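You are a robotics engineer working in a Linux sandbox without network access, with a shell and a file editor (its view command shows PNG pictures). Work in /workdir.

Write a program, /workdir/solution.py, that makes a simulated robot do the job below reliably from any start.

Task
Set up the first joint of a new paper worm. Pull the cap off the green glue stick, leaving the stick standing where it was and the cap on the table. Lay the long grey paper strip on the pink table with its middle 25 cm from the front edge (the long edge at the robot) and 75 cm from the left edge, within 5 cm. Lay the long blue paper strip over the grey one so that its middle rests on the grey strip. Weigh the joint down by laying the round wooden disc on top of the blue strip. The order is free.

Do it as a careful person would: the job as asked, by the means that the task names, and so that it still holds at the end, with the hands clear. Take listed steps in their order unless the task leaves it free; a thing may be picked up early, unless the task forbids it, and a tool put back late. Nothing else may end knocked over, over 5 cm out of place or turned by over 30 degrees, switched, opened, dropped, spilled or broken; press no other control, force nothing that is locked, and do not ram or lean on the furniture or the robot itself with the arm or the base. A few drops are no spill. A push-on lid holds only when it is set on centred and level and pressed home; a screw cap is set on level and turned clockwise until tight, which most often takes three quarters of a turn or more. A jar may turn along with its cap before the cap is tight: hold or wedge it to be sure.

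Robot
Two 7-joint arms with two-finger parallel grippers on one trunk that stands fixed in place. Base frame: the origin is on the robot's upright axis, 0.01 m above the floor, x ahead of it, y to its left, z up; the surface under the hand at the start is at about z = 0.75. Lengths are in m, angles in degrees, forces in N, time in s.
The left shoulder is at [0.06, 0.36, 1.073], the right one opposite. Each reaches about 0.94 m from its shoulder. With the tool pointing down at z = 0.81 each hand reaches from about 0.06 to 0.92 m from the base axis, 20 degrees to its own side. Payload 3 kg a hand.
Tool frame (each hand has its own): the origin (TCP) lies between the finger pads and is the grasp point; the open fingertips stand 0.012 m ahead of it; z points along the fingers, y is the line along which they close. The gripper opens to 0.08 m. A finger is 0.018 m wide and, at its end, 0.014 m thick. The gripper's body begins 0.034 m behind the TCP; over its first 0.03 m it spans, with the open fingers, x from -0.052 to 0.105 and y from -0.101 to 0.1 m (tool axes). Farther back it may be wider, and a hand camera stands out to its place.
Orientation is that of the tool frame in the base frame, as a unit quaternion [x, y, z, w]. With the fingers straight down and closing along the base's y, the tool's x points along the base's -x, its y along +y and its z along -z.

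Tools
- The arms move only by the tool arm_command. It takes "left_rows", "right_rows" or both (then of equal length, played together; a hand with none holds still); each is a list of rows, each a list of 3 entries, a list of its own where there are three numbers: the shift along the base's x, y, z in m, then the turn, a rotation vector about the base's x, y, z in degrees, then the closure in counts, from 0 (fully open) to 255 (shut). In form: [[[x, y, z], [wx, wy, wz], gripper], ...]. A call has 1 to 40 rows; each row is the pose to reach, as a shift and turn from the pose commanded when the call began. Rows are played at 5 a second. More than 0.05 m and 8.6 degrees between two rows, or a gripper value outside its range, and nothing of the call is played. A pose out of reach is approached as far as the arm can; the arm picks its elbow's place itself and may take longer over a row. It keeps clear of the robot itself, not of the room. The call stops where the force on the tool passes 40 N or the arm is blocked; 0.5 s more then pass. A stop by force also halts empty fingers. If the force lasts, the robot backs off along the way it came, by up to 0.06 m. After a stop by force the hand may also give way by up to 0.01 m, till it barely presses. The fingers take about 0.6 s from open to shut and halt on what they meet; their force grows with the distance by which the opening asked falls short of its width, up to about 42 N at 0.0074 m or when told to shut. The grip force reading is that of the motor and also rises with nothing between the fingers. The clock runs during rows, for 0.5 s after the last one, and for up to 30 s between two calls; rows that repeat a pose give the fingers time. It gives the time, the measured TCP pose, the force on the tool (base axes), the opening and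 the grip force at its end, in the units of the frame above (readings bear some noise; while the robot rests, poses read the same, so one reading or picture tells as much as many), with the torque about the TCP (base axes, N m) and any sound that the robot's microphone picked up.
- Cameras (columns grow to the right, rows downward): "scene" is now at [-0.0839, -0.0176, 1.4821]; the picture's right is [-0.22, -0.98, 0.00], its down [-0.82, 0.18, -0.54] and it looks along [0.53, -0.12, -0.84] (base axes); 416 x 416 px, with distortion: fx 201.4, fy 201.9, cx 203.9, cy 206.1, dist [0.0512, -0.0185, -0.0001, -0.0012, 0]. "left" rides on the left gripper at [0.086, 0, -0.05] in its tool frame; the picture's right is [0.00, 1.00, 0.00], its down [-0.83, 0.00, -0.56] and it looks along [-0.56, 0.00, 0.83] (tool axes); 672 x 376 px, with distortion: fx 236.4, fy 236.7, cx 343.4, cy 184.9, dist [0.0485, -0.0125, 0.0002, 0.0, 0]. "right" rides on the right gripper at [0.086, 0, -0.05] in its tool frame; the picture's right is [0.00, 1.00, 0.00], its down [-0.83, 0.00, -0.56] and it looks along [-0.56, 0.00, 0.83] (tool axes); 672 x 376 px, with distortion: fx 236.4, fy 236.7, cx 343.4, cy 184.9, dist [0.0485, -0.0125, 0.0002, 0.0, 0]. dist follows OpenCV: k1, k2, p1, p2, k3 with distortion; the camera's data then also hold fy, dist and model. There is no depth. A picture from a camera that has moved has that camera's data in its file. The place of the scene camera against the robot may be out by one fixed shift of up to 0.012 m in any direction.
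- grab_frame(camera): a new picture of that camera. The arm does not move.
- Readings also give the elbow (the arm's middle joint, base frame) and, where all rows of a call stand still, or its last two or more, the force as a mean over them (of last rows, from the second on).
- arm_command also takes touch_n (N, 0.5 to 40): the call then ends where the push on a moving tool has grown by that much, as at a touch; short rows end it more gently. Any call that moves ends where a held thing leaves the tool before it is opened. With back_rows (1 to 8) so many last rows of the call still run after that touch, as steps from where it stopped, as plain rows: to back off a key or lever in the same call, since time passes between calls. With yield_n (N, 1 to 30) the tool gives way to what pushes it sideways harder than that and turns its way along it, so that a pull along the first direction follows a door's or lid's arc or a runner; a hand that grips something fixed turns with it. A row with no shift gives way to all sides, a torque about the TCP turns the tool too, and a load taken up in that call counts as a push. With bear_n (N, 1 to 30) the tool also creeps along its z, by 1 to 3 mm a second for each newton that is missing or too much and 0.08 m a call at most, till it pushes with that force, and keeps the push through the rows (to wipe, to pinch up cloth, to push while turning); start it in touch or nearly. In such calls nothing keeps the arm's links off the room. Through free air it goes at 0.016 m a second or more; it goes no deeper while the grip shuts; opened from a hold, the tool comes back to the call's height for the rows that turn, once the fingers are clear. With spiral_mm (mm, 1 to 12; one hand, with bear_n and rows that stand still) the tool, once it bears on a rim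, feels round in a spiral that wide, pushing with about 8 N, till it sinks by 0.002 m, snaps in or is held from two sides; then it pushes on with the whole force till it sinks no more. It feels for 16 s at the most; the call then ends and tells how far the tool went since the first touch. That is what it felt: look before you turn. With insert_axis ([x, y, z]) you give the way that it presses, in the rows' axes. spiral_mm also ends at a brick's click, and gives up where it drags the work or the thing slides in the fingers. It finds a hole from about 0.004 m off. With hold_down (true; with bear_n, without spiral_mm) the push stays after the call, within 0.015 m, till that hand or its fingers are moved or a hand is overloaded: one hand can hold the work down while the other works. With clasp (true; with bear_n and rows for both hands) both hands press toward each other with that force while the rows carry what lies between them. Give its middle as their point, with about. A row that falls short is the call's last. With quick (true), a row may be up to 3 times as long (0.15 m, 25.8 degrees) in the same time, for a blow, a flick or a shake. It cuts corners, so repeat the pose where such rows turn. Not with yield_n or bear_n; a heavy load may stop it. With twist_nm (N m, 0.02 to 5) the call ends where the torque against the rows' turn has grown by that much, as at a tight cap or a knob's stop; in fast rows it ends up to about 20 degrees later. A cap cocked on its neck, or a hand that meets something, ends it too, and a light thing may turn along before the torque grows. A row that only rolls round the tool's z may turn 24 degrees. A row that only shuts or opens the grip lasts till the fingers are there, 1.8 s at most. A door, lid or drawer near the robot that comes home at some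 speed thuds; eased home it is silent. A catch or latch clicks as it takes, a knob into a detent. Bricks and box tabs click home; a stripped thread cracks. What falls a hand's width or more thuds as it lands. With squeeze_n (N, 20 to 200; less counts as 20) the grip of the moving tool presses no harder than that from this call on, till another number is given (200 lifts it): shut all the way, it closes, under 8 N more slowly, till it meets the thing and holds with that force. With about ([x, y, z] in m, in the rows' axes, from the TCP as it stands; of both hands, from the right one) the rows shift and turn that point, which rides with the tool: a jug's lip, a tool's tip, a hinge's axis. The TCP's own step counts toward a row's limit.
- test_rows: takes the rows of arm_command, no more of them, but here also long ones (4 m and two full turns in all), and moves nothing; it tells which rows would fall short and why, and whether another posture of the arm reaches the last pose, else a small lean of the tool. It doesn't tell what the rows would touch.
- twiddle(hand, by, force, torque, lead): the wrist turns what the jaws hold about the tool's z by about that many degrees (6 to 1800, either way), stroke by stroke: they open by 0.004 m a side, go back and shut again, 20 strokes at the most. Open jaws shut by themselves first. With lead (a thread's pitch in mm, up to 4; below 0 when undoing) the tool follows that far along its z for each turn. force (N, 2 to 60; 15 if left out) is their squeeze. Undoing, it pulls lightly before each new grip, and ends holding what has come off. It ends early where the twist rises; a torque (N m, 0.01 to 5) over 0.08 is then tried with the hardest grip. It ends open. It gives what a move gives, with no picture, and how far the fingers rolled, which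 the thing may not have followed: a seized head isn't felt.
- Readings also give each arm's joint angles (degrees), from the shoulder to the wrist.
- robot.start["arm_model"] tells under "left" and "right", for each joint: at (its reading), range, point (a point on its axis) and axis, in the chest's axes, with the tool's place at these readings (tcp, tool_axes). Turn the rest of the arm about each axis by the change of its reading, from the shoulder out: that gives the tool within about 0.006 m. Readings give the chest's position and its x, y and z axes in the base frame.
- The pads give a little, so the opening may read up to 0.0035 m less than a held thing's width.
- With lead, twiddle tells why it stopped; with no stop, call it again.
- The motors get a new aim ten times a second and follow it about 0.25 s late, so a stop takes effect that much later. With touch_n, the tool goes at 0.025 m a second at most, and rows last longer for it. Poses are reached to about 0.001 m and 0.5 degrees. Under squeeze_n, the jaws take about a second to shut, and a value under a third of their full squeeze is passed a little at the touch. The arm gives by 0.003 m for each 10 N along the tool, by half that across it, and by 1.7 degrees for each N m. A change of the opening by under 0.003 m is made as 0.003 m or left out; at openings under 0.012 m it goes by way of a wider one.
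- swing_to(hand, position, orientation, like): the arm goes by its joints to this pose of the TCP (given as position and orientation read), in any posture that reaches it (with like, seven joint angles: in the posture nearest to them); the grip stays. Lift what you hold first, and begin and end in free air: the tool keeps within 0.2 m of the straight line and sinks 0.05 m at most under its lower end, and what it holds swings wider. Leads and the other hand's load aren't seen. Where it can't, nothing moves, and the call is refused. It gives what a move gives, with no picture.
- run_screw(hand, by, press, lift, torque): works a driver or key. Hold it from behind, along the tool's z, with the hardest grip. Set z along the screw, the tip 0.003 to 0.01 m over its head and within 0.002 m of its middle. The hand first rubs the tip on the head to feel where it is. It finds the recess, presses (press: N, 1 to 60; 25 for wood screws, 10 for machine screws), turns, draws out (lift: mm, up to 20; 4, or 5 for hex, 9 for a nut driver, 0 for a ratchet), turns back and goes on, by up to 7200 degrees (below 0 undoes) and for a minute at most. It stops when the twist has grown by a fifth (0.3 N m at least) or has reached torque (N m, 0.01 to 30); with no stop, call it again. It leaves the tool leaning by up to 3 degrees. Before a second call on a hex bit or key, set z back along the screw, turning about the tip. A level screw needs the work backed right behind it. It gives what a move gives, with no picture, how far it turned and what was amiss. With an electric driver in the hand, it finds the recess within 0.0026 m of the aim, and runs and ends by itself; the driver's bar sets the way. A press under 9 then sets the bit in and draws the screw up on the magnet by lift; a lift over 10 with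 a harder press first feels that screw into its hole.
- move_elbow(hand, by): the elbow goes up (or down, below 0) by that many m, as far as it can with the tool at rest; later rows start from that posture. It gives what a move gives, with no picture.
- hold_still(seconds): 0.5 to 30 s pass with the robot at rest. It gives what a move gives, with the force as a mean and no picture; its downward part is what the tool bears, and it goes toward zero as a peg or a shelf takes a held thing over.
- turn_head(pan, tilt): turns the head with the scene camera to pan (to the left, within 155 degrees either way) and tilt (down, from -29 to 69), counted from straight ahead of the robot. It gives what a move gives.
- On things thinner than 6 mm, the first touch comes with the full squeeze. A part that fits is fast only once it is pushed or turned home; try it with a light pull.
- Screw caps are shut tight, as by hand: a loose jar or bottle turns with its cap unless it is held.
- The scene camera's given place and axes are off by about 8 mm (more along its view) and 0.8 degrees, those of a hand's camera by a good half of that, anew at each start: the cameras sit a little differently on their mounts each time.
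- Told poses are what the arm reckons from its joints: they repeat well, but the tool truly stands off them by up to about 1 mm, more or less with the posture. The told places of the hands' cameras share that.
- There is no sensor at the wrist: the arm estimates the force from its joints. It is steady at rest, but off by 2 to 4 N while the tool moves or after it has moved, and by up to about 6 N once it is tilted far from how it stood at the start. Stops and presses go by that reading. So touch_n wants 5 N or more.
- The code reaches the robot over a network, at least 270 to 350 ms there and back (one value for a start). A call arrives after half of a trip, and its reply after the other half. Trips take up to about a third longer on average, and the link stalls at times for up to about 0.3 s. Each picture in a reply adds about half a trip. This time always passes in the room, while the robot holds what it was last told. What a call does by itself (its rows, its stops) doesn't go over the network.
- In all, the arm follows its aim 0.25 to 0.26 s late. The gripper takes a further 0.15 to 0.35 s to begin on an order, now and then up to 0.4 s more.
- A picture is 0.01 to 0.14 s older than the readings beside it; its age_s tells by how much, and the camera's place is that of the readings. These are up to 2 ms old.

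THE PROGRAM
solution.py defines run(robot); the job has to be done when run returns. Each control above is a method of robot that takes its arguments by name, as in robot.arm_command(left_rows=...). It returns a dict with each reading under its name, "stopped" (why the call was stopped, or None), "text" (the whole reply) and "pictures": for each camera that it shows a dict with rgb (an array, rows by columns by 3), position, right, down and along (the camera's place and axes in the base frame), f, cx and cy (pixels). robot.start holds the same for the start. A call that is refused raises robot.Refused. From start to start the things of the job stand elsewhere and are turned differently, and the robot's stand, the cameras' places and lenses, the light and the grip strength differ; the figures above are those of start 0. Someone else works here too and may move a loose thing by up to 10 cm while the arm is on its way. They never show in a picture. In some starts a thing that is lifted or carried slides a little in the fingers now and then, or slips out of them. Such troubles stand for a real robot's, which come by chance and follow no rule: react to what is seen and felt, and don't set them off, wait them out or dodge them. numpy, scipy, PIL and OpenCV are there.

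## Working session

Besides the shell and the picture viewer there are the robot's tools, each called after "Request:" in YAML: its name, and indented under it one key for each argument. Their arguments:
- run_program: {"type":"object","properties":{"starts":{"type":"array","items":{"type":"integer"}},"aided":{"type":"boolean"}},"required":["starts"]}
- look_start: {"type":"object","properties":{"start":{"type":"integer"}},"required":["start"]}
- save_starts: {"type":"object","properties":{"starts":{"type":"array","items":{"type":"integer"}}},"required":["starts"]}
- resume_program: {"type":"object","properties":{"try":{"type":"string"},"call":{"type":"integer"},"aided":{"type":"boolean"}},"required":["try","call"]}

Start 0 reads:
time_s: 0.0
left_position: [0.6116, 0.1549, 1.0881]
left_orientation: [-0.001, 1.0, 0.0, 0.0]
left_contact_force: [0.0, 0.0, 0.0]
left_ft_torque: [0.0, 0.0, 0.0]
left_opening: 0.0801
left_grasp_force: 0.0
left_joint angles: [13.8, 6.4, 6.9, 108.0, -0.8, 65.7, 21.0]
left_elbow: [0.171, 0.3231, 1.378]
right_position: [0.5561, -0.3247, 1.0721]
right_orientation: [0.0, 1.0, 0.0, 0.0]
right_contact_force: [0.0, 0.0, 0.0]
right_ft_torque: [0.0, 0.0, 0.0]
right_opening: 0.0801
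right_grasp_force: 0.0
right_joint angles: [0.5, -8.5, 3.5, 128.2, 0.6, 60.3, 3.6]
right_elbow: [0.0951, -0.3549, 1.3979]
chest position: [-0.0001, -0.0001, 1.073]
chest axes: [[1.0, 0.0, 0.0], [0.0, 1.0, 0.0], [0.0, 0.0, 1.0]]
head pan, tilt: [-12.4, 57.1]
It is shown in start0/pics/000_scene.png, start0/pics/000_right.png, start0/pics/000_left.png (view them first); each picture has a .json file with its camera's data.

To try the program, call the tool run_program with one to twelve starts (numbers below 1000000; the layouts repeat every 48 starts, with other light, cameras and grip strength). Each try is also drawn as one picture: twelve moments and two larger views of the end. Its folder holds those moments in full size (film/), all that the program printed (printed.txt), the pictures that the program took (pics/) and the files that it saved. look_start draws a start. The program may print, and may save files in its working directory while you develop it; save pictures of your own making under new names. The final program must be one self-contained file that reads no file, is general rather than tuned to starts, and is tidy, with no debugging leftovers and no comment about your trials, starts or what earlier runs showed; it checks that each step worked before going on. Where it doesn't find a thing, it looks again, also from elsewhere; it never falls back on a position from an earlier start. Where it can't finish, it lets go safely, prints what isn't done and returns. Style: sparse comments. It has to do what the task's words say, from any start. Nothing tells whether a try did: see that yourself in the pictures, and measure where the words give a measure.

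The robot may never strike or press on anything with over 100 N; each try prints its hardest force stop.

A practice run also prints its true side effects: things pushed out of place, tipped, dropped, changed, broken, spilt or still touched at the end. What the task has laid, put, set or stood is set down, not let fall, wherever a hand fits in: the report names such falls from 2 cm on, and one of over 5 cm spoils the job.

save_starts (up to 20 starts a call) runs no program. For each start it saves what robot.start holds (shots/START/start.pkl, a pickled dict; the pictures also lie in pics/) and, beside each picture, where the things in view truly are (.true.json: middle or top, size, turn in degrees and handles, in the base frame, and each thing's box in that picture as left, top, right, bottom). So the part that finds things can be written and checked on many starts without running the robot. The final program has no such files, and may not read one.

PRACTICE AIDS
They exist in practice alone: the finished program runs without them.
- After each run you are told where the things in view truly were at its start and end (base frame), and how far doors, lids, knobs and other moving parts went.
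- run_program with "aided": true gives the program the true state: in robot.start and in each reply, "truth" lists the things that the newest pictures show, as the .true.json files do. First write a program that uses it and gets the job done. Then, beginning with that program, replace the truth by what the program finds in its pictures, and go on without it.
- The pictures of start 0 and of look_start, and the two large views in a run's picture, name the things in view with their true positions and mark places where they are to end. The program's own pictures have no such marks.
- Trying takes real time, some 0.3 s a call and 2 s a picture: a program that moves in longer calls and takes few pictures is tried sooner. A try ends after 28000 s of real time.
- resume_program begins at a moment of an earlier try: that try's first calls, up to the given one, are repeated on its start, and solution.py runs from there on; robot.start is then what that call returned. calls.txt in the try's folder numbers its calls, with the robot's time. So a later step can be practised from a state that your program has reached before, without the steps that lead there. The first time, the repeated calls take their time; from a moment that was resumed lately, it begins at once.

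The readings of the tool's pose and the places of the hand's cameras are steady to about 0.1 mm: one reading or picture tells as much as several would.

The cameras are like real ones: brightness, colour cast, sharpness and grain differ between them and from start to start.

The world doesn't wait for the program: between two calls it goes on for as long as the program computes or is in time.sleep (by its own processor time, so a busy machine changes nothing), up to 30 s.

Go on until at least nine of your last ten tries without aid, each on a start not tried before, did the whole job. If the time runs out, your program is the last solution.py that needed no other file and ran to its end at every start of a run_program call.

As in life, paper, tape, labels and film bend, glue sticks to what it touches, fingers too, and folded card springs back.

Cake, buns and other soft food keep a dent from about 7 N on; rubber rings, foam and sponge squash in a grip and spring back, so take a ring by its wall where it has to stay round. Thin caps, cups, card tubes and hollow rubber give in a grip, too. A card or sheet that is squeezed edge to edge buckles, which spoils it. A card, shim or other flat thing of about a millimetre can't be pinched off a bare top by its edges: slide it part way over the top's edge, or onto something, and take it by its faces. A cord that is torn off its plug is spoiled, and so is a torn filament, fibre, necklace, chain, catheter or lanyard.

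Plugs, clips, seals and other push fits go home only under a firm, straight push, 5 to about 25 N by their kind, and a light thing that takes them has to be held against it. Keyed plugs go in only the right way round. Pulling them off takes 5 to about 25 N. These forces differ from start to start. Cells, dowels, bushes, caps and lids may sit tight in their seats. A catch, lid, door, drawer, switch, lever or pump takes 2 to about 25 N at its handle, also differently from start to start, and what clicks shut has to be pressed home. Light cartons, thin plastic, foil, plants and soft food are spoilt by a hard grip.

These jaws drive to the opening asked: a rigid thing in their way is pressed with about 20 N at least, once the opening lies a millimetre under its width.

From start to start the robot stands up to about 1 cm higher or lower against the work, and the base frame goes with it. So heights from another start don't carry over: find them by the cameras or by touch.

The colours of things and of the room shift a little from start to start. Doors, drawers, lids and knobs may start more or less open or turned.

```bash
cd /workdir; ls -laR . | head -50; cat start0/pics/*.json; nproc; python3 -c "import cv2,scipy,numpy;print(cv2.__version__,scipy.__version__,numpy.__version__)"
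```

```text
.:
total 16
drwxr-xr-x  4 agent agent 4096 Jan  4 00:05 .
drwxr-xr-x 22 root  root  4096 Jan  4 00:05 ..
drwxr-xr-x  2 agent agent 4096 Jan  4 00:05 pics
drwxr-xr-x  3 agent agent 4096 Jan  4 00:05 start0

./pics:
total 8
drwxr-xr-x 2 agent agent 4096 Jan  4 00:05 .
drwxr-xr-x 4 agent agent 4096 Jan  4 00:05 ..

./start0:
total 12
drwxr-xr-x 3 agent agent 4096 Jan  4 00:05 .
drwxr-xr-x 4 agent agent 4096 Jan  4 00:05 ..
drwxr-xr-x 2 agent agent 4096 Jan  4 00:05 pics

./start0/pics:
total 892
drwxr-xr-x 2 agent agent   4096 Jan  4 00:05 .
drwxr-xr-x 3 agent agent   4096 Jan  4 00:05 ..
-rw-r--r-- 1 agent agent    271 Jan  1  1970 000_left.json
-rw-r--r-- 1 agent agent 316939 Jan  1  1970 000_left.png
-rw-r--r-- 1 agent agent    271 Jan  1  1970 000_right.json
-rw-r--r-- 1 agent agent 295945 Jan  1  1970 000_right.png
-rw-r--r-- 1 agent agent    281 Jan  1  1970 000_scene.json
-rw-r--r-- 1 agent agent 270981 Jan  1  1970 000_scene.png
{"position": [0.5244, 0.1547, 1.1378], "right": [-0.0009, 1.0, -0.0001], "down": [0.8273, 0.0008, 0.5617], "along": [0.5617, 0.0003, -0.8274], "f": 236.4, "cx": 343.4, "cy": 184.9, "fy": 236.7, "dist": [0.0485, -0.0125, 0.0002, 0.0, 0], "model": "radial", "age_s": 0.046}{"position": [0.4701, -0.3238, 1.1228], "right": [0.0004, 1.0, -0.0002], "down": [0.827, -0.0002, 0.5622], "along": [0.5622, -0.0004, -0.827], "f": 236.4, "cx": 343.4, "cy": 184.9, "fy": 236.7, "dist": [0.0485, -0.0125, 0.0002, 0.0, 0], "model": "radial", "age_s": 0.047}{"position": [-0.0839, -0.0176, 1.4821], "right": [-0.2151, -0.9766, 0.0], "down": [-0.8202, 0.1806, -0.5428], "along": [0.5301, -0.1167, -0.8399], "f": 201.4, "cx": 203.9, "cy": 206.1, "fy": 201.9, "dist": [0.0512, -0.0185, -0.0001, -0.0012, 0], "model": "radial", "age_s": 0.046}2
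4.12.0 1.16.1 2.3.5
```

View /workdir/start0/pics/000_scene.png

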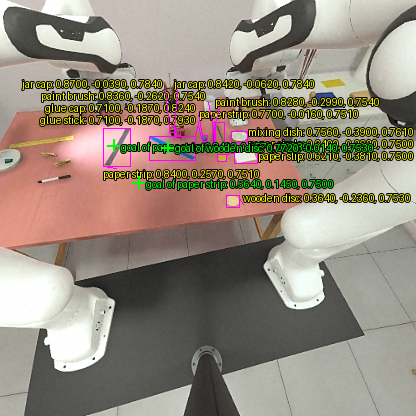

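View /workdir/start0/pics/000_right.png

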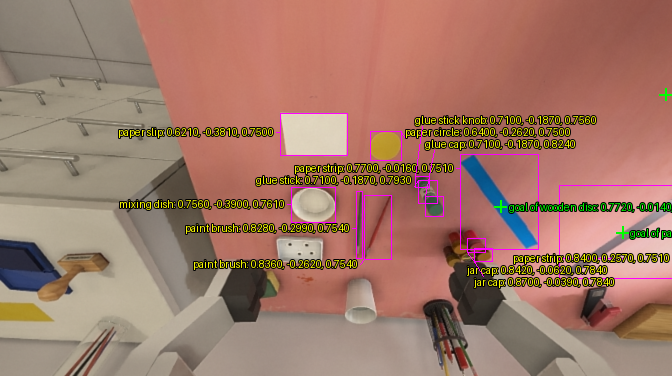

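View /workdir/start0/pics/000_left.png

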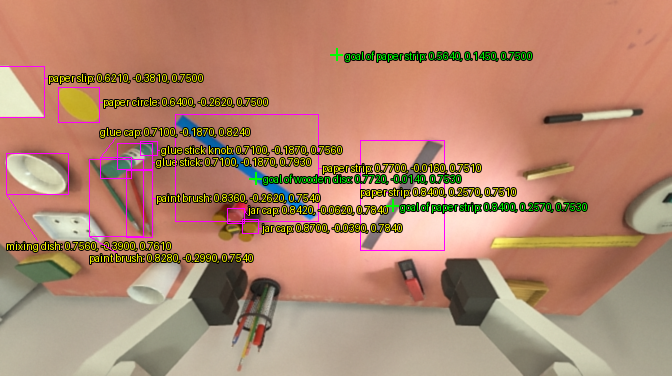

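Request:
save_starts:
  starts: [0,1,2,3,4,5,6,7,8,9,10,11,12,13,14,15,16,17,18,19]

```text
shots/0: start.pkl, pics/000_scene.true.json, pics/000_right.true.json, pics/000_left.true.json
shots/1: start.pkl, pics/000_scene.true.json, pics/000_right.true.json, pics/000_left.true.json
shots/2: start.pkl, pics/000_scene.true.json, pics/000_right.true.json, pics/000_left.true.json
shots/3: start.pkl, pics/000_scene.true.json, pics/000_right.true.json, pics/000_left.true.json
shots/4: start.pkl, pics/000_scene.true.json, pics/000_right.true.json, pics/000_left.true.json
shots/5: start.pkl, pics/000_scene.true.json, pics/000_right.true.json, pics/000_left.true.json
shots/6: start.pkl, pics/000_scene.true.json, pics/000_right.true.json, pics/000_left.true.json
shots/7: start.pkl, pics/000_scene.true.json, pics/000_right.true.json, pics/000_left.true.json
shots/8: start.pkl, pics/000_scene.true.json, pics/000_right.true.json, pics/000_left.true.json
shots/9: start.pkl, pics/000_scene.true.json, pics/000_right.true.json, pics/000_left.true.json
shots/10: start.pkl, pics/000_scene.true.json, pics/000_right.true.json, pics/000_left.true.json
shots/11: start.pkl, pics/000_scene.true.json, pics/000_right.true.json, pics/000_left.true.json
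shots/12: start.pkl, pics/000_scene.true.json, pics/000_right.true.json, pics/000_left.true.json
shots/13: start.pkl, pics/000_scene.true.json, pics/000_right.true.json, pics/000_left.true.json
shots/14: start.pkl, pics/000_scene.true.json, pics/000_right.true.json, pics/000_left.true.json
shots/15: start.pkl, pics/000_scene.true.json, pics/000_right.true.json, pics/000_left.true.json
shots/16: start.pkl, pics/000_scene.true.json, pics/000_right.true.json, pics/000_left.true.json
shots/17: start.pkl, pics/000_scene.true.json, pics/000_right.true.json, pics/000_left.true.json
shots/18: start.pkl, pics/000_scene.true.json, pics/000_right.true.json, pics/000_left.true.json
shots/19: start.pkl, pics/000_scene.true.json, pics/000_right.true.json, pics/000_left.true.json
```

```bash
cd /workdir; ls -R shots | head -30; cat shots/0/pics/*scene.true.json; python3 -c "
import pickle
d=pickle.load(open('shots/0/start.pkl','rb'))
for k,v in d.items():
    if k=='pictures':
        for c,p in v.items(): print(c,{a:(b if a!='rgb' else b.shape) for a,b in p.items()})
    else: print(k,v)
"
```

```text
shots:
0
1
10
11
12
13
14
15
16
17
18
19
2
3
4
5
6
7
8
9

shots/0:
pics
start.pkl

shots/0/pics:
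000_left.json
000_left.png
000_left.true.json
{"time_s": 0.0, "things": [{"name": "glue stick", "centre": [0.71, -0.187, 0.793], "size": [0.022, 0.022, 0.061], "yaw": -94.0, "tilt": 0, "foot_top_z": [0.763, 0.824], "box": [202, 141, 207, 150]}, {"name": "paper strip", "centre": [0.84, 0.257, 0.751], "corners": [[0.983, 0.217, 0.751], [0.708, 0.326, 0.754], [0.698, 0.298, 0.754], [0.973, 0.19, 0.751]], "top_z": 0.754, "own_corners": [[0.983, 0.217, 0.751], [0.708, 0.326, 0.754], [0.698, 0.298, 0.754], [0.973, 0.19, 0.751]], "lies_open": 1.0, "box": [103, 128, 130, 166]}, {"name": "pink craft table", "top": [0.763, 0.13, 0.75], "size": [1.46, 0.86], "yaw": -94.0}, {"name": "paper strip", "centre": [0.77, -0.016, 0.751], "corners": [[0.887, 0.077, 0.751], [0.87, 0.095, 0.751], [0.653, -0.108, 0.751], [0.67, -0.128, 0.751]], "top_z": 0.751, "own_corners": [[0.87, 0.095, 0.751], [0.653, -0.108, 0.751], [0.67, -0.128, 0.751], [0.887, 0.077, 0.751]], "lies_open": 1.0, "box": [149, 136, 195, 160]}, {"name": "wooden disc", "centre": [0.364, -0.236, 0.753], "size": [0.06, 0.06, 0.006], "yaw": 67.0, "tilt": 0, "foot_top_z": [0.75, 0.756], "box": [226, 195, 239, 207]}, {"name": "glue cap", "centre": [0.71, -0.187, 0.824], "size": [0.024, 0.023, 0.023], "yaw": -94.0, "tilt": 0, "foot_top_z": [0.813, 0.836], "box": [202, 135, 207, 142]}, {"name": "paper slip", "centre": [0.621, -0.381, 0.75], "corners": [[0.658, -0.433, 0.75], [0.658, -0.328, 0.75], [0.584, -0.328, 0.75], [0.584, -0.433, 0.75]], "top_z": 0.75, "own_corners": [[0.584, -0.328, 0.75], [0.584, -0.433, 0.75], [0.658, -0.433, 0.75], [0.658, -0.328, 0.75]], "lies_open": 1.0, "box": [234, 150, 257, 163]}, {"name": "paper circle", "centre": [0.64, -0.262, 0.75], "corners": [[0.657, -0.282, 0.75], [0.66, -0.244, 0.75], [0.622,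 -0.241, 0.75], [0.619, -0.279, 0.75]], "top_z": 0.75, "own_corners": [[0.622, -0.241, 0.75], [0.619, -0.279, 0.75], [0.657, -0.282, 0.75], [0.66, -0.244, 0.75]], "lies_open": 1.0, "box": [217, 154, 226, 161]}, {"name": "glue stick knob", "centre": [0.71, -0.187, 0.756], "handles": [[0.71, -0.187, 0.756]], "moves": "turns", "axis": [0.0, 0.0, 1.0], "pivot": [0.71, -0.187, 0.75], "now": -0.0, "shut_open": [0.0, 360.0]}, {"name": "mixing dish", "centre": [0.756, -0.39, 0.761], "size": [0.084, 0.082, 0.021], "yaw": -94.0, "tilt": 0, "foot_top_z": [0.75, 0.772], "box": [231, 131, 247, 142]}, {"name": "paint brush", "centre": [0.828, -0.299, 0.754], "size": [0.192, 0.008, 0.008], "yaw": 0.0, "tilt": 22, "foot_top_z": [0.749, 0.759], "box": [215, 122, 224, 144]}, {"name": "paint brush", "centre": [0.836, -0.262, 0.754], "size": [0.192, 0.008, 0.008], "yaw": -12.0, "tilt": 22, "foot_top_z": [0.749, 0.759], "box": [212, 122, 214, 144]}, {"name": "jar cap", "centre": [0.842, -0.062, 0.784], "size": [0.028, 0.028, 0.012], "yaw": -94.0, "tilt": 0, "foot_top_z": [0.778, 0.791], "box": [174, 129, 180, 135]}, {"name": "jar cap", "centre": [0.87, -0.039, 0.784], "size": [0.028, 0.028, 0.012], "yaw": -94.0, "tilt": 0, "foot_top_z": [0.778, 0.791], "box": [169, 127, 175, 132]}]}stopped None
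text time_s: 0.0
left_position: [0.6116, 0.1549, 1.0881]
left_orientation: [-0.001, 1.0, 0.0, 0.0]
left_contact_force: [0.0, 0.0, 0.0]
left_ft_torque: [0.0, 0.0, 0.0]
left_opening: 0.0801
left_grasp_force: 0.0
left_joint angles: [13.8, 6.4, 6.9, 108.0, -0.8, 65.7, 21.0]
left_elbow: [0.171, 0.3231, 1.378]
right_position: [0.5561, -0.3247, 1.0721]
right_orientation: [0.0, 1.0, 0.0, 0.0]
right_contact_force: [0.0, 0.0, 0.0]
right_ft_torque: [0.0, 0.0, 0.0]
right_opening: 0.0801
right_grasp_force: 0.0
right_joint angles: [0.5, -8.5, 3.5, 128.2, 0.6, 60.3, 3.6]
right_elbow: [0.0951, -0.3549, 1.3979]
chest position: [-0.0001, -0.0001, 1.073]
chest axes: [[1.0, 0.0, 0.0], [0.0, 1.0, 0.0], [0.0, 0.0, 1.0]]
head pan, tilt: [-12.4, 57.1]
time_s 0.0
left_position [0.6116, 0.1549, 1.0881]
left_orientation [-0.001, 1.0, 0.0, 0.0]
left_contact_force [0.0, 0.0, 0.0]
left_ft_torque [0.0, 0.0, 0.0]
left_opening 0.0801
left_grasp_force 0.0
left_joint angles [13.8, 6.4, 6.9, 108.0, -0.8, 65.7, 21.0]
left_elbow [0.171, 0.3231, 1.378]
right_position [0.5561, -0.3247, 1.0721]
right_orientation [0.0, 1.0, 0.0, 0.0]
right_contact_force [0.0, 0.0, 0.0]
right_ft_torque [0.0, 0.0, 0.0]
right_opening 0.0801
right_grasp_force 0.0
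right_joint angles [0.5, -8.5, 3.5, 128.2, 0.6, 60.3, 3.6]
right_elbow [0.0951, -0.3549, 1.3979]
chest position [-0.0001, -0.0001, 1.073]
chest axes [[1.0, 0.0, 0.0], [0.0, 1.0, 0.0], [0.0, 0.0, 1.0]]
head pan, tilt [-12.4, 57.1]
scene {'position': array([-0.0839, -0.0176,  1.4821]), 'right': array([-0.2151, -0.9766,  0.    ]), 'down': array([-0.8202,  0.1806, -0.5428]), 'along': array([ 0.5301, -0.1167, -0.8399]), 'f': 201.4, 'cx': 203.9, 'cy': 206.1, 'fy': 201.9, 'dist': array([ 0.0512, -0.0185, -0.0001, -0.0012,  0.    ]), 'model': 'radial', 'age_s': 0.046, 'rgb': (416, 416, 3)}
right {'position': array([ 0.4701, -0.3238,  1.1228]), 'right': array([ 4.e-04,  1.e+00, -2.e-04]), 'down': array([ 8.270e-01, -2.000e-04,  5.622e-01]), 'along': array([ 5.622e-01, -4.000e-04, -8.270e-01]), 'f': 236.4, 'cx': 343.4, 'cy': 184.9, 'fy': 236.7, 'dist': array([ 0.0485, -0.0125,  0.0002,  0.    ,  0.    ]), 'model': 'radial', 'age_s': 0.047, 'rgb': (376, 672, 3)}
left {'position': array([0.5244, 0.1547, 1.1378]), 'right': array([-9.e-04,  1.e+00, -1.e-04]), 'down': array([8.273e-01, 8.000e-04, 5.617e-01]), 'along': array([ 5.617e-01,  3.000e-04, -8.274e-01]), 'f': 236.4, 'cx': 343.4, 'cy': 184.9, 'fy': 236.7, 'dist': array([ 0.0485, -0.0125,  0.0002,  0.    ,  0.    ]), 'model': 'radial', 'age_s': 0.046, 'rgb': (376, 672, 3)}
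arm_model {'left': {'at': [13.78, 6.36, 6.89, 107.97, -0.84, 65.74, 21.04], 'range': [[-164.0, 164.0], [-99.0, 99.0], [-164.0, 164.0], [6.0, 174.0], [-164.0, 164.0], [-33.0, 179.0], [-209.0, 119.0]], 'point': [[0.06, 0.36, 0.0], [0.06, 0.36, 0.0], [0.094, 0.3517, 0.3141], [0.1707, 0.3227, 0.305], [0.5296, 0.1863, 0.2223], [0.5296, 0.1863, 0.2223], [0.6118, 0.1548, 0.1152]], 'axis': [[0.0, 0.0, -1.0], [0.2382, 0.9712, 0.0], [-0.1076, 0.0264, -0.9938], [0.3523, 0.9358, -0.0133], [-0.8511, 0.3263, 0.4112], [0.358, 0.9337, 0.0], [0.0004, -0.0001, 1.0]], 'slides': [False, False, False, False, False, False, False], 'tcp': [0.6117, 0.1549, 0.0152], 'tool_axes': [[-1.0, -0.0011, 0.0004], [-0.0011, 1.0, 0.0001], [-0.0004, 0.0001, -1.0]]}, 'right': {'at': [0.46, -8.49, 3.48, 128.15, 0.6, 60.34, 3.6], 'range': [[-164.0, 164.0], [-99.0, 99.0], [-164.0, 164.0], [6.0, 174.0], [-164.0, 164.0], [-33.0, 179.0], [-209.0, 119.0]], 'point': [[0.06, -0.36, 0.0], [0.06, -0.36, 0.0], [0.0133, -0.3604, 0.3125], [0.0947, -0.3547, 0.3247], [0.4684, -0.3303, 0.2063], [0.4684, -0.3303, 0.2063], [0.5562, -0.3248, 0.0992]], 'axis': [[0.0, 0.0, 1.0], [-0.008, 1.0, 0.0], [-0.1477, -0.0012, 0.989], [-0.0679, 0.9977, -0.009], [0.8671, 0.0546, -0.4951], [-0.0628, 0.998, 0.0001], [-0.0002, 0.0001, -1.0]], 'slides': [False, False, False, False, False, False, False], 'tcp': [0.5562, -0.3248, -0.0008], 'tool_axes': [[-1.0, 0.0, 0.0002], [0.0, 1.0, 0.0001], [-0.0002, 0.0001, -1.0]]}}
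```

Request:
save_starts:
  starts: [20,21,22,23,24,25,26,27,28,29,30,31]

```text
shots/20: start.pkl, pics/000_scene.true.json, pics/000_right.true.json, pics/000_left.true.json
shots/21: start.pkl, pics/000_scene.true.json, pics/000_right.true.json, pics/000_left.true.json
shots/22: start.pkl, pics/000_scene.true.json, pics/000_right.true.json, pics/000_left.true.json
shots/23: start.pkl, pics/000_scene.true.json, pics/000_right.true.json, pics/000_left.true.json
shots/24: start.pkl, pics/000_scene.true.json, pics/000_right.true.json, pics/000_left.true.json
shots/25: start.pkl, pics/000_scene.true.json, pics/000_right.true.json, pics/000_left.true.json
shots/26: start.pkl, pics/000_scene.true.json, pics/000_right.true.json, pics/000_left.true.json
shots/27: start.pkl, pics/000_scene.true.json, pics/000_right.true.json, pics/000_left.true.json
shots/28: start.pkl, pics/000_scene.true.json, pics/000_right.true.json, pics/000_left.true.json
shots/29: start.pkl, pics/000_scene.true.json, pics/000_right.true.json, pics/000_left.true.json
shots/30: start.pkl, pics/000_scene.true.json, pics/000_right.true.json, pics/000_left.true.json
shots/31: start.pkl, pics/000_scene.true.json, pics/000_right.true.json, pics/000_left.true.json
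```

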